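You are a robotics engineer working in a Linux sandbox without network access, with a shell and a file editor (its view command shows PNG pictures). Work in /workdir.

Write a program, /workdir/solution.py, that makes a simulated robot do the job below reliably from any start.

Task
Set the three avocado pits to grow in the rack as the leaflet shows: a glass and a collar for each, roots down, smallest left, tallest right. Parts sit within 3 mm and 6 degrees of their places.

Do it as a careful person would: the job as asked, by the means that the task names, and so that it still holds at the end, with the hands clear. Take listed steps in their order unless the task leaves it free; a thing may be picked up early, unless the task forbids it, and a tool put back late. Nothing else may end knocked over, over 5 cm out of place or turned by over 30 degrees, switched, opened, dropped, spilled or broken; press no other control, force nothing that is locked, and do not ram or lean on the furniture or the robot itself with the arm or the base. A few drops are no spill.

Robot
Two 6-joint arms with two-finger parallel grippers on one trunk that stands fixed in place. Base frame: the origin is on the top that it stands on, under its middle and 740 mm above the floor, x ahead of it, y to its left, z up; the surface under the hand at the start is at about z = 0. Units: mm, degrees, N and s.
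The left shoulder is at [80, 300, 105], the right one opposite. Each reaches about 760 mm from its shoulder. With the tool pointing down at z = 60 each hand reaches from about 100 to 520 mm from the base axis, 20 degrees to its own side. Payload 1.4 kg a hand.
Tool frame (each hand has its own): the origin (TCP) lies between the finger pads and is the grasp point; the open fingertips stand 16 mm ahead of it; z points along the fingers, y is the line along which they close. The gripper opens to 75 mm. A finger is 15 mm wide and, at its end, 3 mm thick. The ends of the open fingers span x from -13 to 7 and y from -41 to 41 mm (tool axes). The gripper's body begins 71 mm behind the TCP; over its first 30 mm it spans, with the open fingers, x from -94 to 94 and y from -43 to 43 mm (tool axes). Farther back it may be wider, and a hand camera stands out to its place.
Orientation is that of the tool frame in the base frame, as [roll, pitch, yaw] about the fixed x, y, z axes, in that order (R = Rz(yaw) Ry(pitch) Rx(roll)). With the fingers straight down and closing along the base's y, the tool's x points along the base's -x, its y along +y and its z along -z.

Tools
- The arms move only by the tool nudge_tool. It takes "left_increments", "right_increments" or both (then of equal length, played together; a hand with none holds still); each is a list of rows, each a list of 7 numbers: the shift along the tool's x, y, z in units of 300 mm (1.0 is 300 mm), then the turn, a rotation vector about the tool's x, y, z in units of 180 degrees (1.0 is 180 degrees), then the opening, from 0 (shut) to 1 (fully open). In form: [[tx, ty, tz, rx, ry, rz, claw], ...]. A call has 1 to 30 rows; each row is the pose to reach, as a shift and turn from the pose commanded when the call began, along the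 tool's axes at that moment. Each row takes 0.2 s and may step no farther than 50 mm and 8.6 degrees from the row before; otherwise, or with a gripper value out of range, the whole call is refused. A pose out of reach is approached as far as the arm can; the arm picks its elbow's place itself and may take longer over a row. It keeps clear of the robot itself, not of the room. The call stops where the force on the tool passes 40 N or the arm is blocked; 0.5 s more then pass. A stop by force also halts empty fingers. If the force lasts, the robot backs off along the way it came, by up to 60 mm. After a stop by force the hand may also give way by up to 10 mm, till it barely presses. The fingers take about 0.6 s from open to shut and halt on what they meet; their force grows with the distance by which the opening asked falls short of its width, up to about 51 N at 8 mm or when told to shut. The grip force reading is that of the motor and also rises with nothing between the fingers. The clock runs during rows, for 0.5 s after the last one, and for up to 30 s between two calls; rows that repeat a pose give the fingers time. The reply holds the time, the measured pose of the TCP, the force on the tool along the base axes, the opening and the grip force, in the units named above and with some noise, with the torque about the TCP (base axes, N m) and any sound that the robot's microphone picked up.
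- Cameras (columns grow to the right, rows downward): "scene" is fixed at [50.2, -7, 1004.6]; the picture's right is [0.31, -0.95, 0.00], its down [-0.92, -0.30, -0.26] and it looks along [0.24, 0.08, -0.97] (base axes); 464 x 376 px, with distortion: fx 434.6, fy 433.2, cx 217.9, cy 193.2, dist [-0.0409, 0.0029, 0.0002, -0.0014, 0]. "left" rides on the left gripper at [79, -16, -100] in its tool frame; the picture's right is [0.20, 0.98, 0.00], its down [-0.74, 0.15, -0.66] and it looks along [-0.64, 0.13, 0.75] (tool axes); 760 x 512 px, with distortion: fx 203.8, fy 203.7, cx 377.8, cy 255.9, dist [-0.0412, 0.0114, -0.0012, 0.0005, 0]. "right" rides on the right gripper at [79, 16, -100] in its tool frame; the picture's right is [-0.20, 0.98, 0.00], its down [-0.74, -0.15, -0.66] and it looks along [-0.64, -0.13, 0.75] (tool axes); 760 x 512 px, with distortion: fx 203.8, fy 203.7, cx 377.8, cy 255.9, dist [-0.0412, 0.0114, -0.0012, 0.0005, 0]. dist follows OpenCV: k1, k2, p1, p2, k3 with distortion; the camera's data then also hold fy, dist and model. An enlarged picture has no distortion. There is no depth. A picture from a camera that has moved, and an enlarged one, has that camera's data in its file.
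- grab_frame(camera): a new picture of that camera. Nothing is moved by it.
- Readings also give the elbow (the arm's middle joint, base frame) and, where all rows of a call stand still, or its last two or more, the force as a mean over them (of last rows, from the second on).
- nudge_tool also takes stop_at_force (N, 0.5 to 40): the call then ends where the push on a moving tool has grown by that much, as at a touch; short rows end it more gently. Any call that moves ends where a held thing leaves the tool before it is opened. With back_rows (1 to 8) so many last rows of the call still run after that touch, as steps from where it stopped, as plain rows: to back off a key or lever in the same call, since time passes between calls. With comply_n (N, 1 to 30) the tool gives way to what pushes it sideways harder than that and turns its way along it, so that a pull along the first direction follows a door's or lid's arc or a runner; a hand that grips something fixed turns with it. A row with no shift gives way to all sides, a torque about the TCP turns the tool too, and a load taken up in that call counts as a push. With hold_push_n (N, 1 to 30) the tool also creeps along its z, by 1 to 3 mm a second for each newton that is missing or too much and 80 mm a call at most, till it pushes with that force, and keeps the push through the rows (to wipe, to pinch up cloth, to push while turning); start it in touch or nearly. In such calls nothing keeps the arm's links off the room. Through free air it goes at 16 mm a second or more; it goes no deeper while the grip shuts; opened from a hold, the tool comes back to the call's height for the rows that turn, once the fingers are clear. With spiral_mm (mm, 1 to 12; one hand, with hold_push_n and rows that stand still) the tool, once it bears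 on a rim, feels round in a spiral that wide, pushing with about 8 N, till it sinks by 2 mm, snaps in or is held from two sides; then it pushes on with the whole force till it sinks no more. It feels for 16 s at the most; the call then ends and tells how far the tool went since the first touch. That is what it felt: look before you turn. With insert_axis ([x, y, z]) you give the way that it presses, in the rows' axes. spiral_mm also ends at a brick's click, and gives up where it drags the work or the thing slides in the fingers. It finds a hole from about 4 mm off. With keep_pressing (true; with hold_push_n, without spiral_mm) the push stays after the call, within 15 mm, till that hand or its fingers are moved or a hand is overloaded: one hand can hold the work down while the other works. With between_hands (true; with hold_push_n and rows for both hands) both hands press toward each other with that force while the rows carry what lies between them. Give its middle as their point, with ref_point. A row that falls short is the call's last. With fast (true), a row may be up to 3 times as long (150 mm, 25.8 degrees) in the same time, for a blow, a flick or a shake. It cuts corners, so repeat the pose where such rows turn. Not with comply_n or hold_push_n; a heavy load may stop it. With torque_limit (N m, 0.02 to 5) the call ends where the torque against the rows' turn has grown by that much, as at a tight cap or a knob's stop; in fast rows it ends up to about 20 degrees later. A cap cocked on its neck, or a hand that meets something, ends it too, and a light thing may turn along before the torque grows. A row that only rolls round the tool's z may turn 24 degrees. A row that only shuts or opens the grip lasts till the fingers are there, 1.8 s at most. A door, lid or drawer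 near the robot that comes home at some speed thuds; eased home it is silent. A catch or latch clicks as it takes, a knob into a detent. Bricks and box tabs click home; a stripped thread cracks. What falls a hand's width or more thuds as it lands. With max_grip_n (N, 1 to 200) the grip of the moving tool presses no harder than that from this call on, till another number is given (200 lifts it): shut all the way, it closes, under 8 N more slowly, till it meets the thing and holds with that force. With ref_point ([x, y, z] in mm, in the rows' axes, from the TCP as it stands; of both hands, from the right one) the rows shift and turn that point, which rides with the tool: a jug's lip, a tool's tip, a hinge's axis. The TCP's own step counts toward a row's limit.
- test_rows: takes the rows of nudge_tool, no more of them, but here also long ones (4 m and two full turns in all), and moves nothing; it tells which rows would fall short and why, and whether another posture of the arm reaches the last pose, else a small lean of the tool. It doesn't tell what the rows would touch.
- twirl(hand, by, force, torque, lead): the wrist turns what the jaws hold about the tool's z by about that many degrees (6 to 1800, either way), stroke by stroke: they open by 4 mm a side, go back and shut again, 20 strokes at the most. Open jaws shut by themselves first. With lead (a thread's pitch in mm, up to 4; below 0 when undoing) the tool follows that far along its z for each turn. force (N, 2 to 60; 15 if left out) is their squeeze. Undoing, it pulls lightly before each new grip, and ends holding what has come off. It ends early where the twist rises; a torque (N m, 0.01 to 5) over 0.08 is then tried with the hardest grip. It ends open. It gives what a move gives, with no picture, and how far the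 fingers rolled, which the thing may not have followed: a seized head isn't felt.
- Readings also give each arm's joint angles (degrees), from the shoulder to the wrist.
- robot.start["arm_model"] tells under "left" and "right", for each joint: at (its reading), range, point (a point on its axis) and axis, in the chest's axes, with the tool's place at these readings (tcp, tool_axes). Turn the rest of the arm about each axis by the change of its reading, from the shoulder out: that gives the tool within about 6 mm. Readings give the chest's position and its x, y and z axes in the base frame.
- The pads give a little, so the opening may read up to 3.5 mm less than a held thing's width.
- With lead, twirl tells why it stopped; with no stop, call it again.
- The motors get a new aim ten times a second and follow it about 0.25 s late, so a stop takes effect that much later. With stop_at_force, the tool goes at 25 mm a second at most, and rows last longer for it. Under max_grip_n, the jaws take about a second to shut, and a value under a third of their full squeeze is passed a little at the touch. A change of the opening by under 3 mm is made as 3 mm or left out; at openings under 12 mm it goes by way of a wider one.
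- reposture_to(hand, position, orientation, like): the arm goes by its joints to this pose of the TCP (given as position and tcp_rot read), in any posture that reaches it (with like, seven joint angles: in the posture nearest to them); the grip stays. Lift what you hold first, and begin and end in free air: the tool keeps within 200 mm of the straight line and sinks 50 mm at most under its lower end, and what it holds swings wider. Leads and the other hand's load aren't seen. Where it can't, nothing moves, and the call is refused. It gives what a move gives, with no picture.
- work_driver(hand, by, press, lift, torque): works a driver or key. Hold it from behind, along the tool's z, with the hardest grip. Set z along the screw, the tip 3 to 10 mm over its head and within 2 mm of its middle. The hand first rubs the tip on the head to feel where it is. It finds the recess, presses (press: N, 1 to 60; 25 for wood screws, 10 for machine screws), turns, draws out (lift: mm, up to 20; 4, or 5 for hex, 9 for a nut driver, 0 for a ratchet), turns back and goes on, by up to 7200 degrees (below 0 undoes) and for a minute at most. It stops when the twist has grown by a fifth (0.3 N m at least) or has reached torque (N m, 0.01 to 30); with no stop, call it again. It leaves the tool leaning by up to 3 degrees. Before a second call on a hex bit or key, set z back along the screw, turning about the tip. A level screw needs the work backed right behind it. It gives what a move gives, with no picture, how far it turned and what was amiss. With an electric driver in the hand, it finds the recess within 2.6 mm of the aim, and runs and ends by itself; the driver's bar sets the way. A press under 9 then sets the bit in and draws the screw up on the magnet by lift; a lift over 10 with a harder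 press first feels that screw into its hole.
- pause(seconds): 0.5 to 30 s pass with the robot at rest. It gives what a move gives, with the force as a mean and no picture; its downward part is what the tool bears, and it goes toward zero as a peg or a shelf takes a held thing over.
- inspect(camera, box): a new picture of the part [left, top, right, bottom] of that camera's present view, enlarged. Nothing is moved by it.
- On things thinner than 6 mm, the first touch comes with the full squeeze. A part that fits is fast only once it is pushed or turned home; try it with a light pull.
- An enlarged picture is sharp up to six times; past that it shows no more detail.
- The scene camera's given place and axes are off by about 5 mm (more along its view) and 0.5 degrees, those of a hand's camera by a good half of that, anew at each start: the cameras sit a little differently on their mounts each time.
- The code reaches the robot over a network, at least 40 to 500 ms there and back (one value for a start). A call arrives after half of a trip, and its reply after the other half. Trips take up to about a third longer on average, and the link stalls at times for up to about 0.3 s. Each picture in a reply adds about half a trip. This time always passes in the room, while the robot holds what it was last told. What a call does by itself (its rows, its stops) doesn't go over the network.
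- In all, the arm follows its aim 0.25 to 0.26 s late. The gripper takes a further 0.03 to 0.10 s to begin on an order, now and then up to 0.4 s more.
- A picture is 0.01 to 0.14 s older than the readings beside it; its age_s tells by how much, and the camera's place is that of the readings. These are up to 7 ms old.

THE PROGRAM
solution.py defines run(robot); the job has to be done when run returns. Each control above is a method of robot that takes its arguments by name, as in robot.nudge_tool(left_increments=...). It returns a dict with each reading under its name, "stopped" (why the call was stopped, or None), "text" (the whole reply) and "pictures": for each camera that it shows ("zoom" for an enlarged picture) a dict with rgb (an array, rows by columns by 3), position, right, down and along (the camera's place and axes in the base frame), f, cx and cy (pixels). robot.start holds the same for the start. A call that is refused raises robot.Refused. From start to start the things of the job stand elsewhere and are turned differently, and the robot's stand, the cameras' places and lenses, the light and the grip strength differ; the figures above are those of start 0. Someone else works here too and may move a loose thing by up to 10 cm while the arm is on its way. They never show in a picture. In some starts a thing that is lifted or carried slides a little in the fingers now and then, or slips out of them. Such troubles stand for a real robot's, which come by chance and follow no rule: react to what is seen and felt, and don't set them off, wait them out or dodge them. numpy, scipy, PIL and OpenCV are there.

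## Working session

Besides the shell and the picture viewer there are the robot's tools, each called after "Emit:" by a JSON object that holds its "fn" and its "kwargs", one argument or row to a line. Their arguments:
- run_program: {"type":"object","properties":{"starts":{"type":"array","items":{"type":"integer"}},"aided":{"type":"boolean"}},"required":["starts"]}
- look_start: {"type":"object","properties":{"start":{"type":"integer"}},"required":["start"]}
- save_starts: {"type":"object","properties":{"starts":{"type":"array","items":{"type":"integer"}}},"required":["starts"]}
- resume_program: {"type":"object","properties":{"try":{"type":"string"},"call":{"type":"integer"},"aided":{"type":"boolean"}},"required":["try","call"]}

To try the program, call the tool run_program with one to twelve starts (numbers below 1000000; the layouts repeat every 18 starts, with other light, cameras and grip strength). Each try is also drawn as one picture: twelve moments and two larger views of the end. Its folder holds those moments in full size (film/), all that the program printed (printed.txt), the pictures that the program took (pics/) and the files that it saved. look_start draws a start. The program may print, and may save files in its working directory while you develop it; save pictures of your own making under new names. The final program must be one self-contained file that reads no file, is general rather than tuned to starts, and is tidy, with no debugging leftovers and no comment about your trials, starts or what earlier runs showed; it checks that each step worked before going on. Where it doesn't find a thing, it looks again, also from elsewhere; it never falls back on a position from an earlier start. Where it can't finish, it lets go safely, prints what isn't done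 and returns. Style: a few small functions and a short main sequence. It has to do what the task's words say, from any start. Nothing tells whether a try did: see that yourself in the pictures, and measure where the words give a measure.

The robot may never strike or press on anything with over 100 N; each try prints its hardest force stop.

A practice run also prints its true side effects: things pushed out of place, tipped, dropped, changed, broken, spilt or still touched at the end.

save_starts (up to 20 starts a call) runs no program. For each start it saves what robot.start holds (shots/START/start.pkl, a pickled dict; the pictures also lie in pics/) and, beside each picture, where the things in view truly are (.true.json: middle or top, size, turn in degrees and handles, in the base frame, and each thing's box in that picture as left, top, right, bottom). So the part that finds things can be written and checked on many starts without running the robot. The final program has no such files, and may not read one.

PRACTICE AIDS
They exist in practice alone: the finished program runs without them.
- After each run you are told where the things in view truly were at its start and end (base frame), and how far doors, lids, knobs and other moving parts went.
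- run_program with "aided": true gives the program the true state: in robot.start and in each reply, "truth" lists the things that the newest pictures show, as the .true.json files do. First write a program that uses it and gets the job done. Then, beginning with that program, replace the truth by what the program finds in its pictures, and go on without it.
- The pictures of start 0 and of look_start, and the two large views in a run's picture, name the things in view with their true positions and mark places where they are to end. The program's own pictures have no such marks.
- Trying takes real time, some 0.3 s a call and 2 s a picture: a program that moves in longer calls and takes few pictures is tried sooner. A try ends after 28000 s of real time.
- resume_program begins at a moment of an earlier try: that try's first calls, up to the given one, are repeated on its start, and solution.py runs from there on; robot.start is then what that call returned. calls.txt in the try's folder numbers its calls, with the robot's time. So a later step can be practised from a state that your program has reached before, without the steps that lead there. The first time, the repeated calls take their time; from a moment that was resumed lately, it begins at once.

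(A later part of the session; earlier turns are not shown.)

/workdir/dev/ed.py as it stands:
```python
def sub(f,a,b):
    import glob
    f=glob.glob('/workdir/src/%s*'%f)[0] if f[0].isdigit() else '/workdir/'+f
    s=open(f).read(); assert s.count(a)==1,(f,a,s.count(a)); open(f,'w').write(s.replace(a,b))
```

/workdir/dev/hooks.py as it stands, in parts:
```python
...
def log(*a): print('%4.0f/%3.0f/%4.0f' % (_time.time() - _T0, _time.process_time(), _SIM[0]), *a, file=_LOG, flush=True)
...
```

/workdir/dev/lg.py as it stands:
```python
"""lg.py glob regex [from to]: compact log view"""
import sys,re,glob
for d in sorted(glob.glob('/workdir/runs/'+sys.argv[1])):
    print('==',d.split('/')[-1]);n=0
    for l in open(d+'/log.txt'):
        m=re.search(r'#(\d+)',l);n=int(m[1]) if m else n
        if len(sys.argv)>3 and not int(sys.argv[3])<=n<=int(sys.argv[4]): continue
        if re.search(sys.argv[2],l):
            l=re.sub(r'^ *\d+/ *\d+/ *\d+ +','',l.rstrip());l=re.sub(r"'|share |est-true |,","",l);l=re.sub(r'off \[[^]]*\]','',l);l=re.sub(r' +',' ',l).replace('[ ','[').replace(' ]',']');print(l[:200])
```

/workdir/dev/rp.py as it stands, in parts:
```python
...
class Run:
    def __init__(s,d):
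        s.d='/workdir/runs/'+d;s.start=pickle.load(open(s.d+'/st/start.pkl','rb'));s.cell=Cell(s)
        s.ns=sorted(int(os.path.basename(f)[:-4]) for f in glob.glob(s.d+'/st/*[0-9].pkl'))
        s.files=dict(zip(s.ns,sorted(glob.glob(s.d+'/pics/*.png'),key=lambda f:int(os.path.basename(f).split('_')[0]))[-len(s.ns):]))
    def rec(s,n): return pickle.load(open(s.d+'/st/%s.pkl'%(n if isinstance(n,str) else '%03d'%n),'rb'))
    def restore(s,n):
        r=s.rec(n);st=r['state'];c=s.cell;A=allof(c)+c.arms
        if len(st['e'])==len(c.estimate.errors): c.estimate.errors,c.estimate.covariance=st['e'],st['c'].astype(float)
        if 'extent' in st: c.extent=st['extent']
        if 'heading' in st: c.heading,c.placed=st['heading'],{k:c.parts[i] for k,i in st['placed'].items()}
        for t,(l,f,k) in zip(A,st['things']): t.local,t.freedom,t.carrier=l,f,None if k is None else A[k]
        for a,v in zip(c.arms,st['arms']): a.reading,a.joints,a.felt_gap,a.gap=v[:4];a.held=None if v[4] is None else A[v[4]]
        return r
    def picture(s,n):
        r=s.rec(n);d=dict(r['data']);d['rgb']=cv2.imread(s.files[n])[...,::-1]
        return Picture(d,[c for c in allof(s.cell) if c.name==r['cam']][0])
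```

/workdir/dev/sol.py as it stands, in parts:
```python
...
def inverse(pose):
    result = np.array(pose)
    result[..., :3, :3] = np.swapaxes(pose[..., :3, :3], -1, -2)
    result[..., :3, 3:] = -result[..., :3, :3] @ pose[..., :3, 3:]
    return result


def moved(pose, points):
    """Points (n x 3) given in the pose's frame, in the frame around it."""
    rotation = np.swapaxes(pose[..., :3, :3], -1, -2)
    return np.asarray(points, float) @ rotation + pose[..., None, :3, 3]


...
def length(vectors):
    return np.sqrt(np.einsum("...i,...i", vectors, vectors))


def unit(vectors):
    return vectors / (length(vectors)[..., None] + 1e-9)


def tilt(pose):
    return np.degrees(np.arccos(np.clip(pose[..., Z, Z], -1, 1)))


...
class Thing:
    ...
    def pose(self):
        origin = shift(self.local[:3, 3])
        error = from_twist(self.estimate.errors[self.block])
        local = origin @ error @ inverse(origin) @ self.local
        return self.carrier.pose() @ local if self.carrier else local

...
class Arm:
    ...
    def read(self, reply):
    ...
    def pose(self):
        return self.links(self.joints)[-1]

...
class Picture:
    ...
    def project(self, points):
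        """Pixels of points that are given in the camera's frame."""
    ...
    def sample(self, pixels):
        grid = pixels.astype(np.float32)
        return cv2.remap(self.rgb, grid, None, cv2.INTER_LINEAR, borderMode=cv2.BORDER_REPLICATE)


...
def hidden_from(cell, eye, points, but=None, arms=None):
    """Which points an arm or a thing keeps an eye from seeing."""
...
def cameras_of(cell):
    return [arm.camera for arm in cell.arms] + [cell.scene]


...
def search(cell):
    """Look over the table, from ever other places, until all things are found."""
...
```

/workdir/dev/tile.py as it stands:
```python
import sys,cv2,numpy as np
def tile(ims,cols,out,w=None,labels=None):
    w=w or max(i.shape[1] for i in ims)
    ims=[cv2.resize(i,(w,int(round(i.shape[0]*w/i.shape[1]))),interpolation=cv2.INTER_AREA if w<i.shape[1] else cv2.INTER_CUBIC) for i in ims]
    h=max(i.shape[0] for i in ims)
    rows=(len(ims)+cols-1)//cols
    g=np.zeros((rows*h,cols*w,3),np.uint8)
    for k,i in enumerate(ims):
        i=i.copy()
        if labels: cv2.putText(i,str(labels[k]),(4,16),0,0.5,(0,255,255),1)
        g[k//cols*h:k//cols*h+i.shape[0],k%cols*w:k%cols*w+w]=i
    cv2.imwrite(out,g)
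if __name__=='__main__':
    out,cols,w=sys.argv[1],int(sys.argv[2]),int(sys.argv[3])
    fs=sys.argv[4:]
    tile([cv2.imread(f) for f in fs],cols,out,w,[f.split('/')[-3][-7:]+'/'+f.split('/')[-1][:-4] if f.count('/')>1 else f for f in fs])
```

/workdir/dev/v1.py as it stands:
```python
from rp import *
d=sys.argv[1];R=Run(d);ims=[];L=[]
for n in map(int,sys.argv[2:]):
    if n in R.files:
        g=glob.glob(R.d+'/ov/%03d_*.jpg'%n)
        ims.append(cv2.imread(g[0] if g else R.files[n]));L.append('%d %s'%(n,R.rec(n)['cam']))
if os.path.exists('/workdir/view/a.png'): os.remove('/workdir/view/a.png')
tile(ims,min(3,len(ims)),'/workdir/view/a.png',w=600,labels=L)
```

View /workdir/view/a.png

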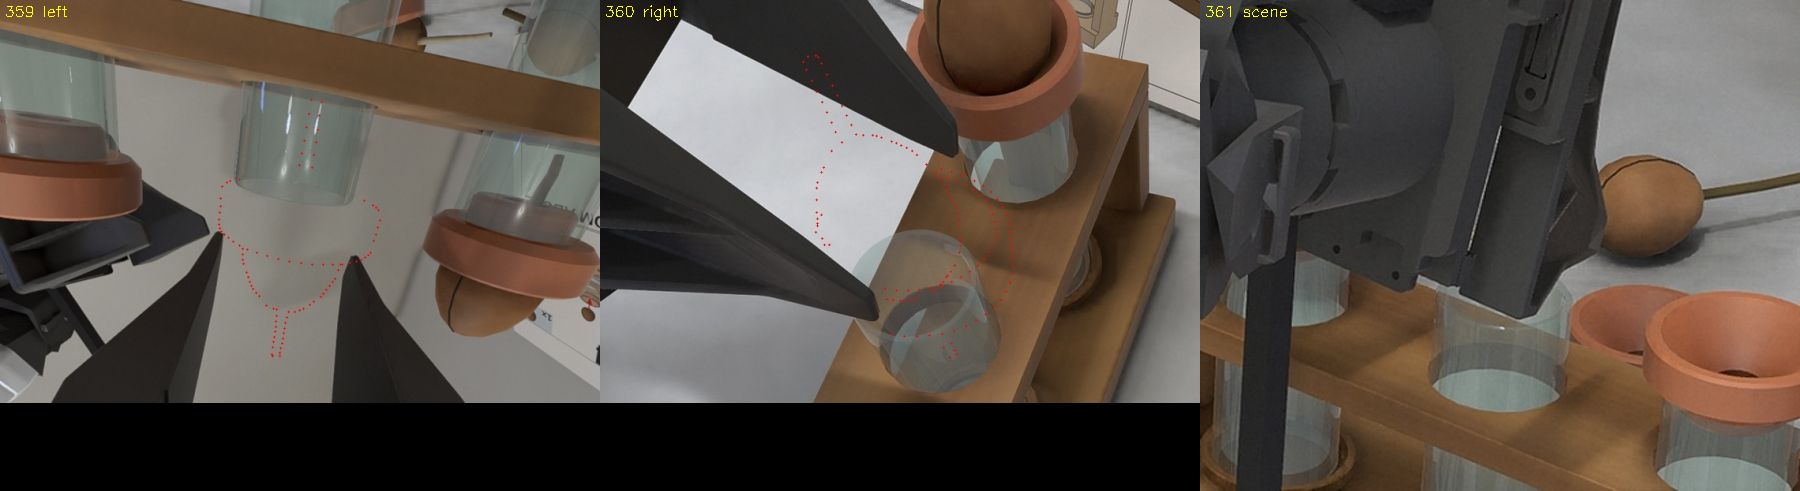

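```bash
cd /workdir/dev && python3 - <<'E'
from rp import *
R=Run('017_start5');os.remove('/workdir/view/a.png')
ns=[355,356,[n for n in R.ns if n<345][-6],[n for n in R.ns if n<345][-5],[n for n in R.ns if n<345][-3],[n for n in R.ns if n<345][-2]]
tile([cv2.imread(R.files[n]) for n in ns],2,'/workdir/view/a.png',w=760,labels=ns)
E
```

```text
(no output)
```

View /workdir/view/a.png

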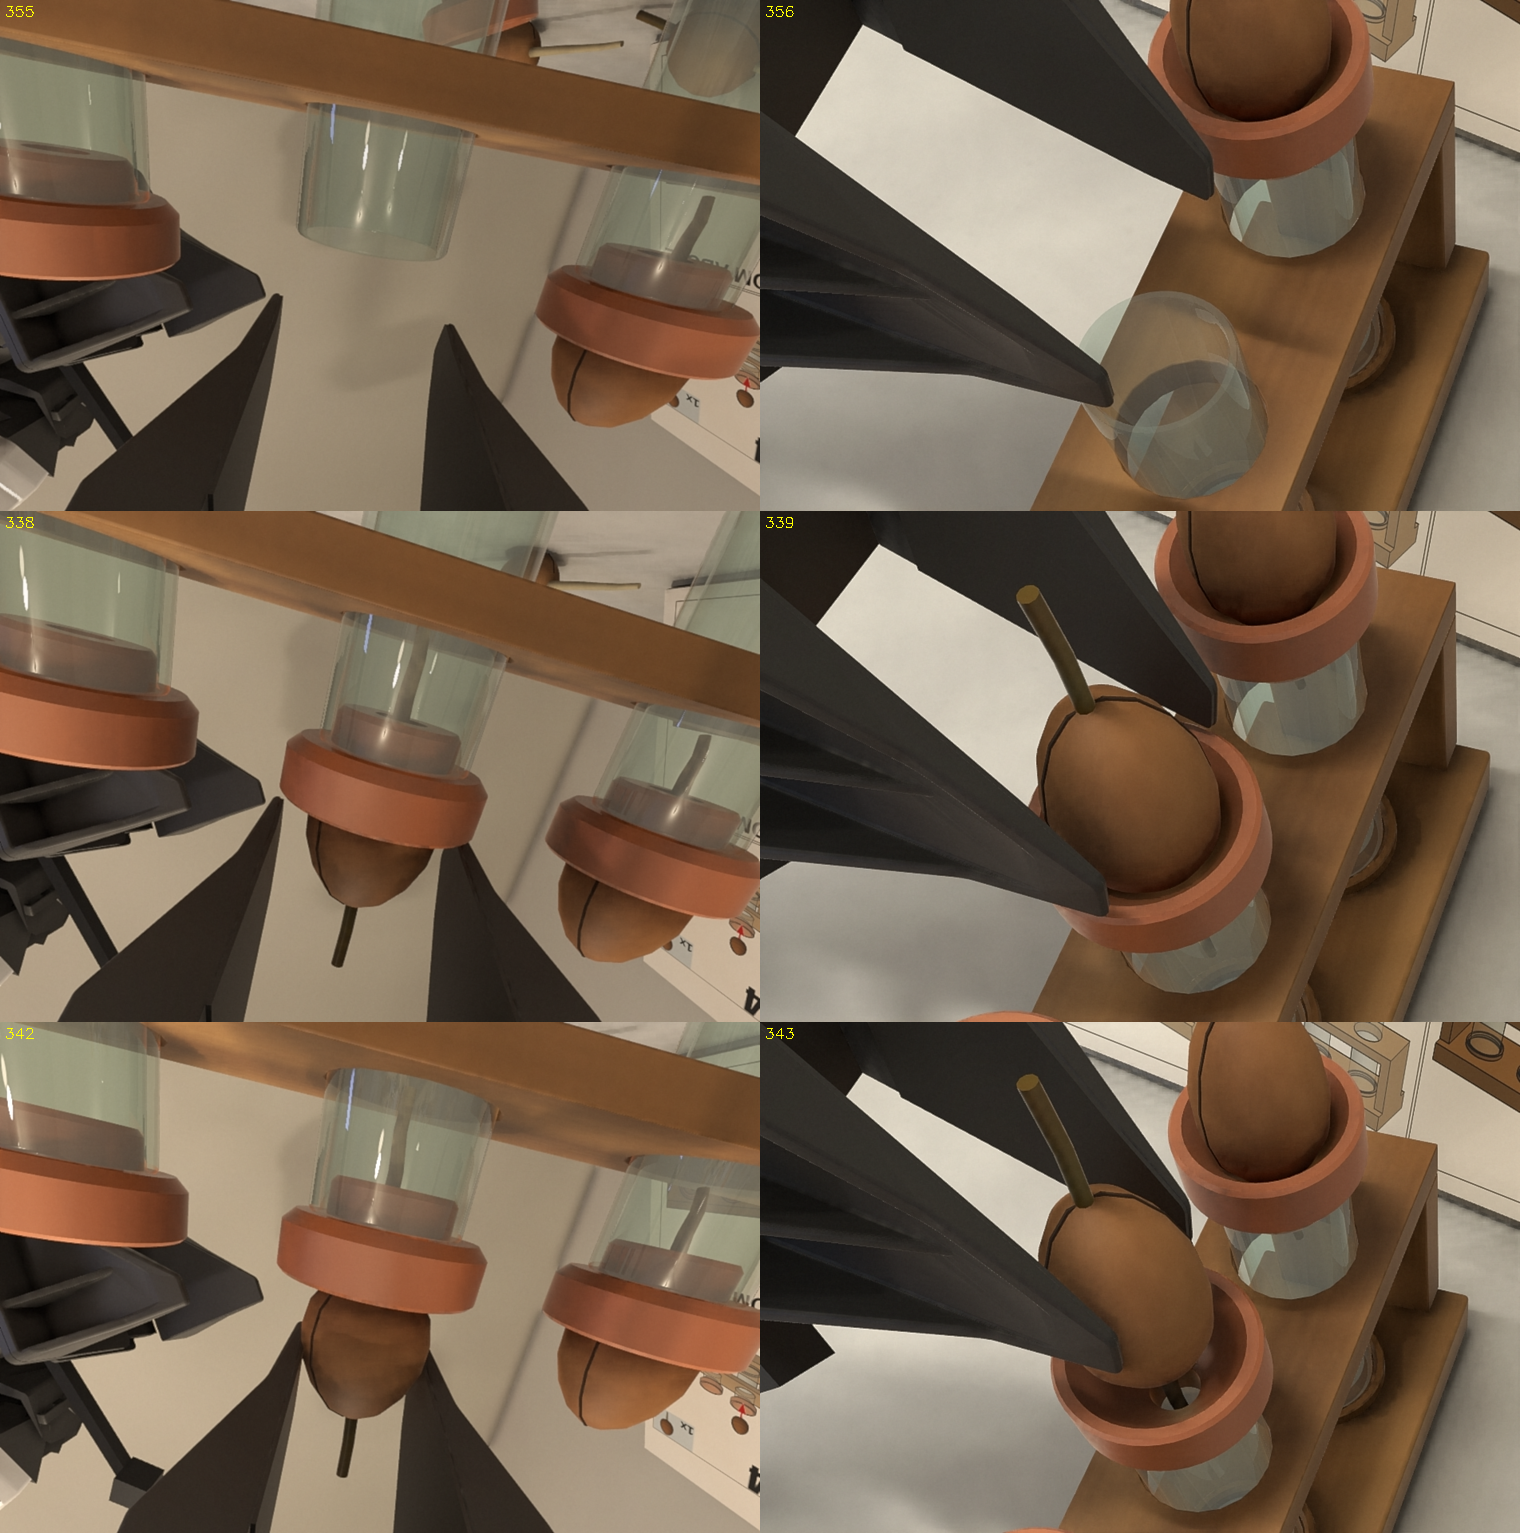

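```bash
cd /workdir/dev && sed -i "s/\[-len(s.ns):\]))/[len(glob.glob(s.d+'\/pics\/000_*.png')):]))/" rp.py; python3 - <<'E'
from rp import *
R=Run('017_start5');os.remove('/workdir/view/a.png')
ns=[355,356]
tile([cv2.imread(R.files[n])[100:450,180:600] for n in ns],2,'/workdir/view/a.png',w=700,labels=ns)
E
```

```text
(no output)
```

View /workdir/view/a.png

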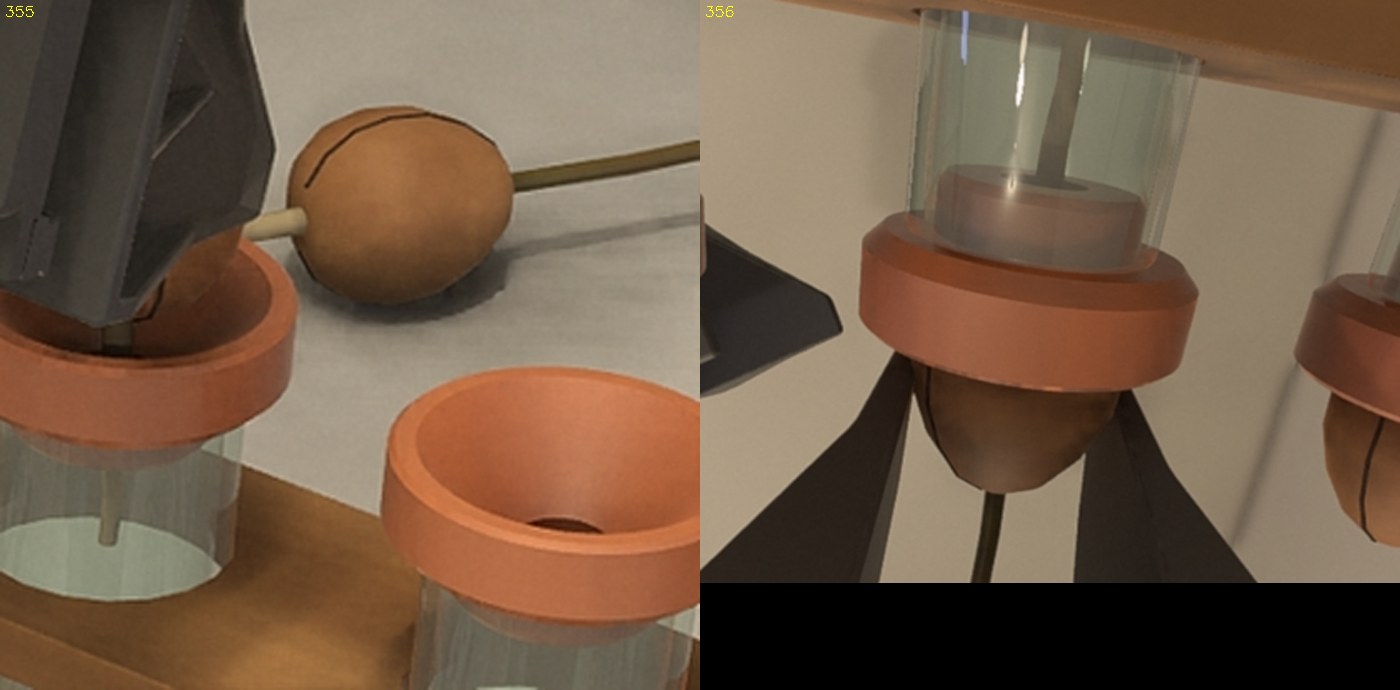

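```bash
cd /workdir/dev; python3 - <<'E'
from ed import sub
sub('dev/rp.py',"[len(glob.glob(s.d+'/pics/000_*.png')):]","[len(glob.glob(s.d+'/pics/000_*.png')) or 1:]")
E
cat > v4.py <<'E'
from rp import *
import re
def rect(pic,P,k=4):
    S=inverse(pic.camera.pose())@P;eye=inverse(S)[:3,3];u=unit(np.cross((0,0,1),eye))
    a,z=np.meshgrid(np.arange(-22,22,1/k),np.arange(100,-88,-1/k));pts=a[...,None]*u+z[...,None]*np.array([0,0,1.])
    im=pic.sample(pic.project(moved(S,pts)));im=np.clip(im*(190/np.percentile(im,85)),0,255).astype(np.uint8)[...,::-1].copy();im[::6,22*k]=(255,0,0)
    return im,np.degrees(np.arctan2(eye[1],eye[0])),np.degrees(np.arcsin(unit(eye)[2]))
if __name__=='__main__':
  ims=[];L=[]
  for k in (6,7,8):
    for d in ('015_start1','015_start3','015_start5'):
        R=Run(d);t=open(R.d+'/log.txt').read();m=re.search(r'PICK #(\d+) (\w+) '+R.cell.parts[k].name,t);n0=int(m[1])
        ns=[int(x) for x in re.findall(r'#(\d+) %s %s'%(m[2][0],R.cell.parts[k].name),t) if int(x)>n0]
        R.restore(ns[1]);im,az,el=rect(R.picture(ns[1]),R.cell.parts[k].pose());ims.append(im);L.append('%s %.0f %.0f'%(d[-6:],az,el))
        P=R.cell.parts[k].pose();print(d,k,np.degrees(np.arctan2(P[1,2],P[0,2])),[(t['yaw'],t['size']) for t in R.rec(ns[1])['truth'] if R.cell.parts[k].name[:4] in t['name'] and 'avoc' in t['name']])
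  os.remove('/workdir/view/a.png');tile(ims,9,'/workdir/view/a.png',labels=L)
E
python3 v4.py
```

```text
015_start1 6 -119.82395511453774 [(-13.0, [35.0, 36.0, 70.0])]
015_start3 6 -108.98746293264935 [(-2.0, [35.0, 36.0, 70.0])]
015_start5 6 -97.43987517397139 [(9.0, [35.0, 36.0, 70.0])]
015_start1 7 -86.23464875440477 [(21.0, [35.0, 36.0, 108.0])]
015_start3 7 -57.86673672792778 [(49.0, [35.0, 36.0, 108.0])]
015_start5 7 -106.93229894246916 [(0.0, [35.0, 36.0, 108.0])]
015_start1 8 -95.41506281212344 [(41.0, [35.0, 36.0, 179.0])]
015_start3 8 -87.19010731959384 [(50.0, [35.0, 36.0, 179.0])]
015_start5 8 -107.29484449283044 [(29.0, [35.0, 36.0, 179.0])]
```

View /workdir/view/a.png

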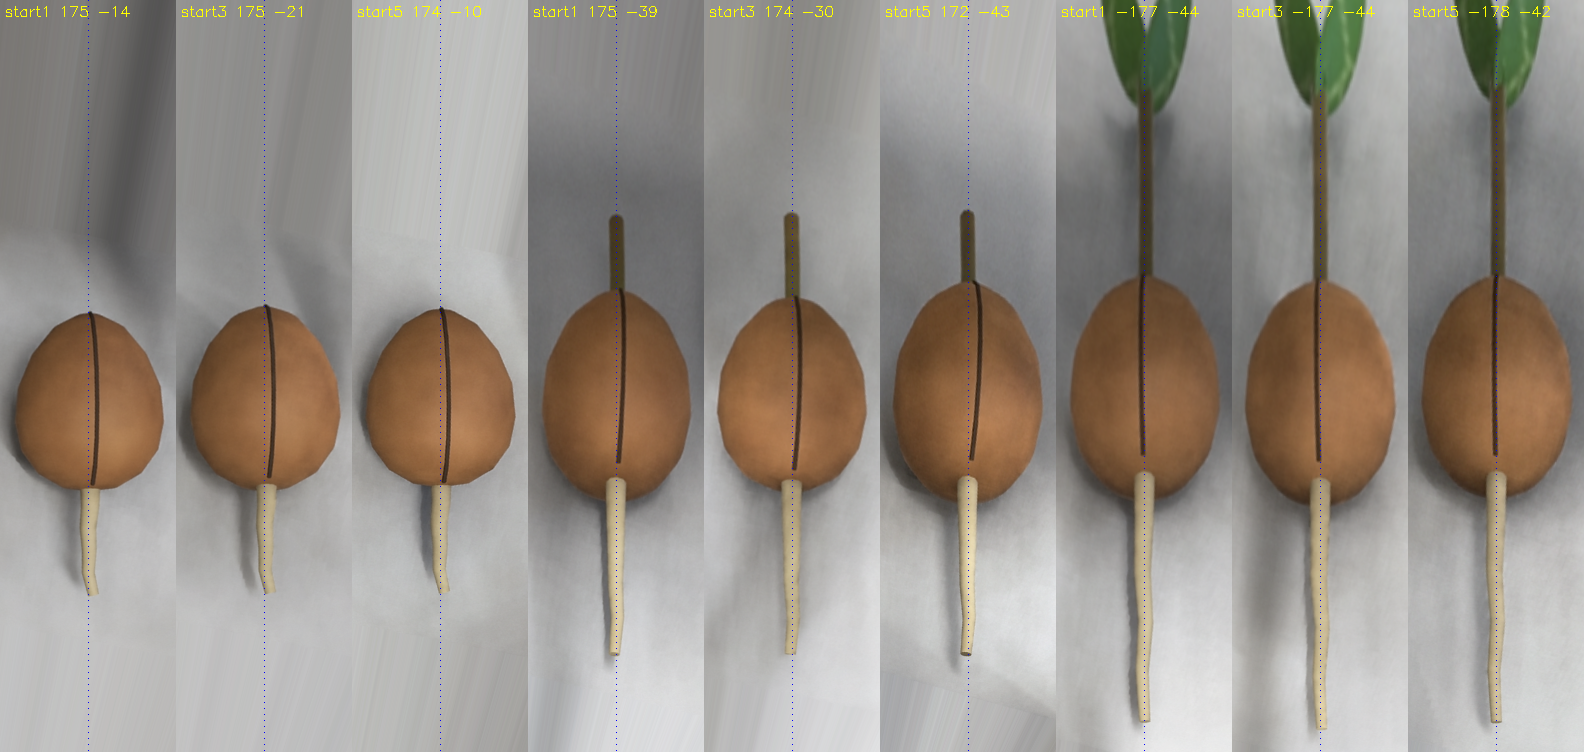

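```bash
cd /workdir/dev && cat > v5.py <<'E'
from v4 import *
ims=[];L=[]
for k in (6,7,8):
    C=[]
    for d in ('015_start1','015_start3','015_start5','015_start17'):
        R=Run(d);t=open(R.d+'/log.txt').read();p=R.cell.parts[k];best=None
        picks=[int(x) for x in re.findall(r'CHECK #(\d+) '+p.name,t)]
        for n,c in re.findall(r'#(\d+) (\w) %s\d share ..[01].[089]'%p.name,t):
            n=int(n)
            if picks and n>picks[0] or n not in R.files: continue
            r=R.restore(n)
            if not p.known or r['cam'][0]!=c: continue
            cam=[x for x in cameras_of(R.cell) if x.name==r['cam']][0];eye=(inverse(p.pose())@cam.pose())[:3,3]
            if hidden_from(R.cell,cam.pose()[:3,3],moved(p.pose(),[(0,0,-45),(0,0,-25),(0,0,25)]),p).any(): continue
            sc=abs(unit(eye)[1])**4*r['data']['f']/length(eye)
            if not best or sc>best[0]: best=(sc,n)
        if best:
            r=R.restore(best[1]);im,az,el=rect(R.picture(best[1]),p.pose());tt=[t['tilt'] for t in r['truth'] if p.name[:4] in t['name'] and 'avoc' in t['name']]
            C.append((best[0],im,'%s %.0f %.0f %.0f/%s'%(d[9:],az,el,tilt(p.pose()),tt[0] if tt else '')))
    for c in sorted(C,key=lambda c:-c[0])[:3]: ims.append(c[1]);L.append(c[2])
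os.remove('/workdir/view/a.png');tile(ims,9,'/workdir/view/a.png',labels=L)
E
python3 v5.py
```

```text
(no output)
```

View /workdir/view/a.png

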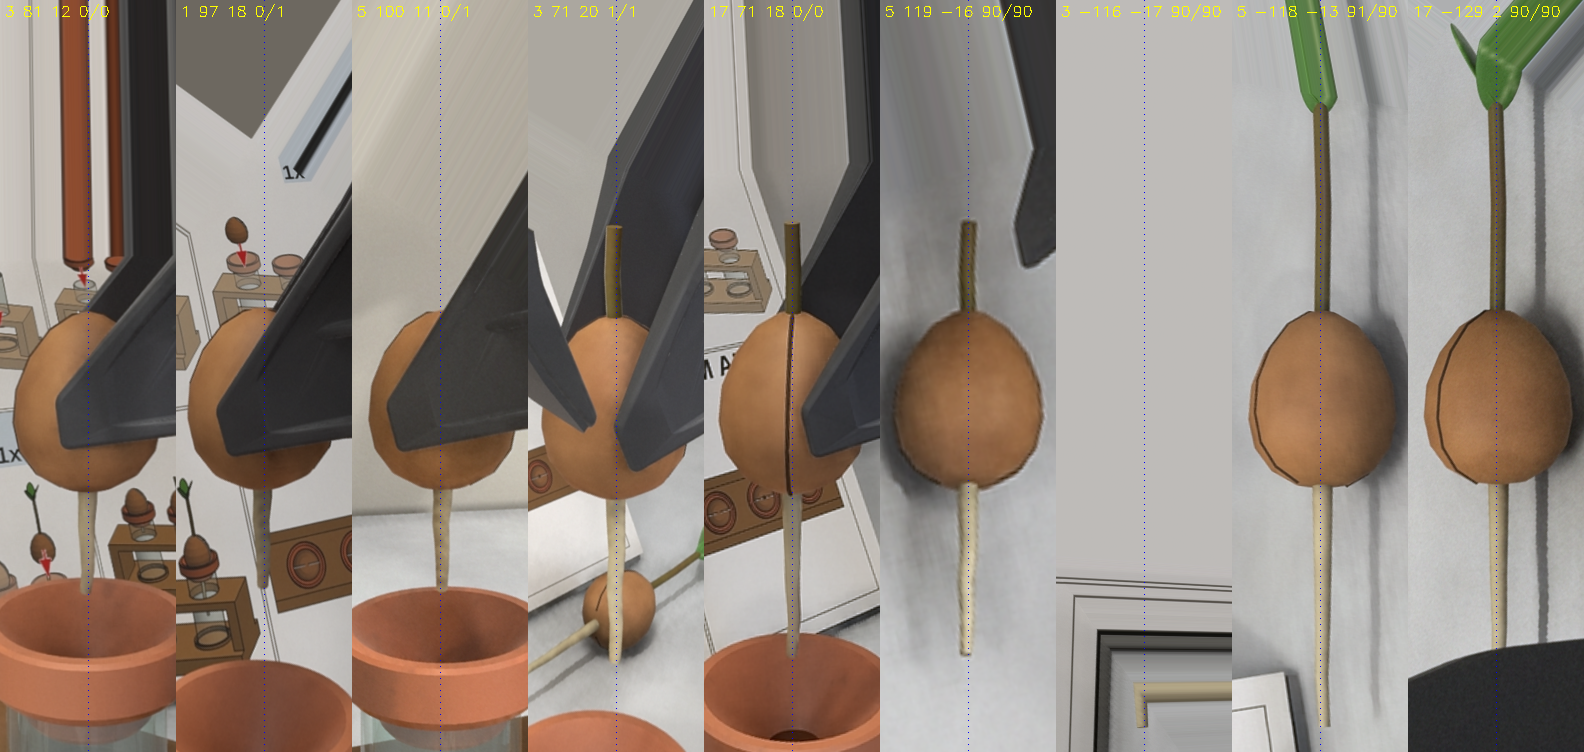

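```bash
cd /workdir/dev && python3 lg.py 015_start17 'split' 383 395;  python3 lg.py 015_start3 'leafy' 555 567; python3 lg.py 015_start3 'split' 352 358; python3 lg.py 015_start1 'split' 450 461; python3 v1.py 015_start17 $(seq 386 395) 
```

```text
== 015_start17
#385 l split pit6 [0.97] n 66 [2.8 5.1 1.6] tilt 6.0/11
#386 r split pit6 [0.92] n 45 [1.9 5.6 0.9] tilt 5.8/11
#387 s split pit6 [0.00] n 0 [1.9 5.6 1.] tilt 5.8/11
#389 l split pit6 [0.96] n 55 [1.3 4.8 0.7] tilt 3.9/11
#390 r split pit6 [0.92] n 45 [1. 5.1 0.6] tilt 5.4/11
#391 s split pit6 [0.92] n 64 [1.2 5.2 0.7] tilt 5.5/11
#393 l split pit6 [0.95] n 54 [1.2 5.2 0.7] tilt 5.5/11
#394 r split pit6 [0.90] n 54 [1.2 5.2 0.6] tilt 5.6/11
#395 s split pit6 [0.93] n 67 [1.2 5.2 0.6] tilt 5.6/11
CHECK #395 split pit False [1.2 0.4 0.4] [1.2 5.2 0.6] tilt 5.6/11
SETBACK #395 the split pit doesnt sit in its place
== 015_start3
#566 l leafy pit8 [0.98] n 94 [1.9 2.4 -1.3] tilt 0.8/4
#567 s leafy pit8 [0.99] n 46 [2.3 2.1 -1.2] tilt 1.2/4
CHECK #567 leafy pit True [-0.2 0.5 0.3] [2.3 2.1 -1.2] tilt 1.2/4
== 015_start3
#356 l split pit6 [0.90] n 54 [1.5 2.6 0.4] tilt 1.7/4
#357 r split pit6 [0.90] n 46 [2. 2.4 0.2] tilt 1.7/4
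#358 s split pit6 [0.89] n 44 [1.8 2.4 0.2] tilt 1.7/4
CHECK #358 split pit True [-0.2 0.7 0.3] [1.8 2.4 0.2] tilt 1.7/4
== 015_start1
#459 l split pit6 [0.75 0.75 0.70] n 62 [3.3 -6.4 0.6] tilt 4.3/1
#460 r split pit6 [0.98] n 47 [2.8 -6.2 0.7] tilt 4.2/1
#461 s split pit6 [0.00] n 0 [2.8 -6.2 0.7] tilt 4.2/1
CHECK #461 split pit True [-0.5 0.3 0.4] [2.8 -6.2 0.7] tilt 4.2/1
```

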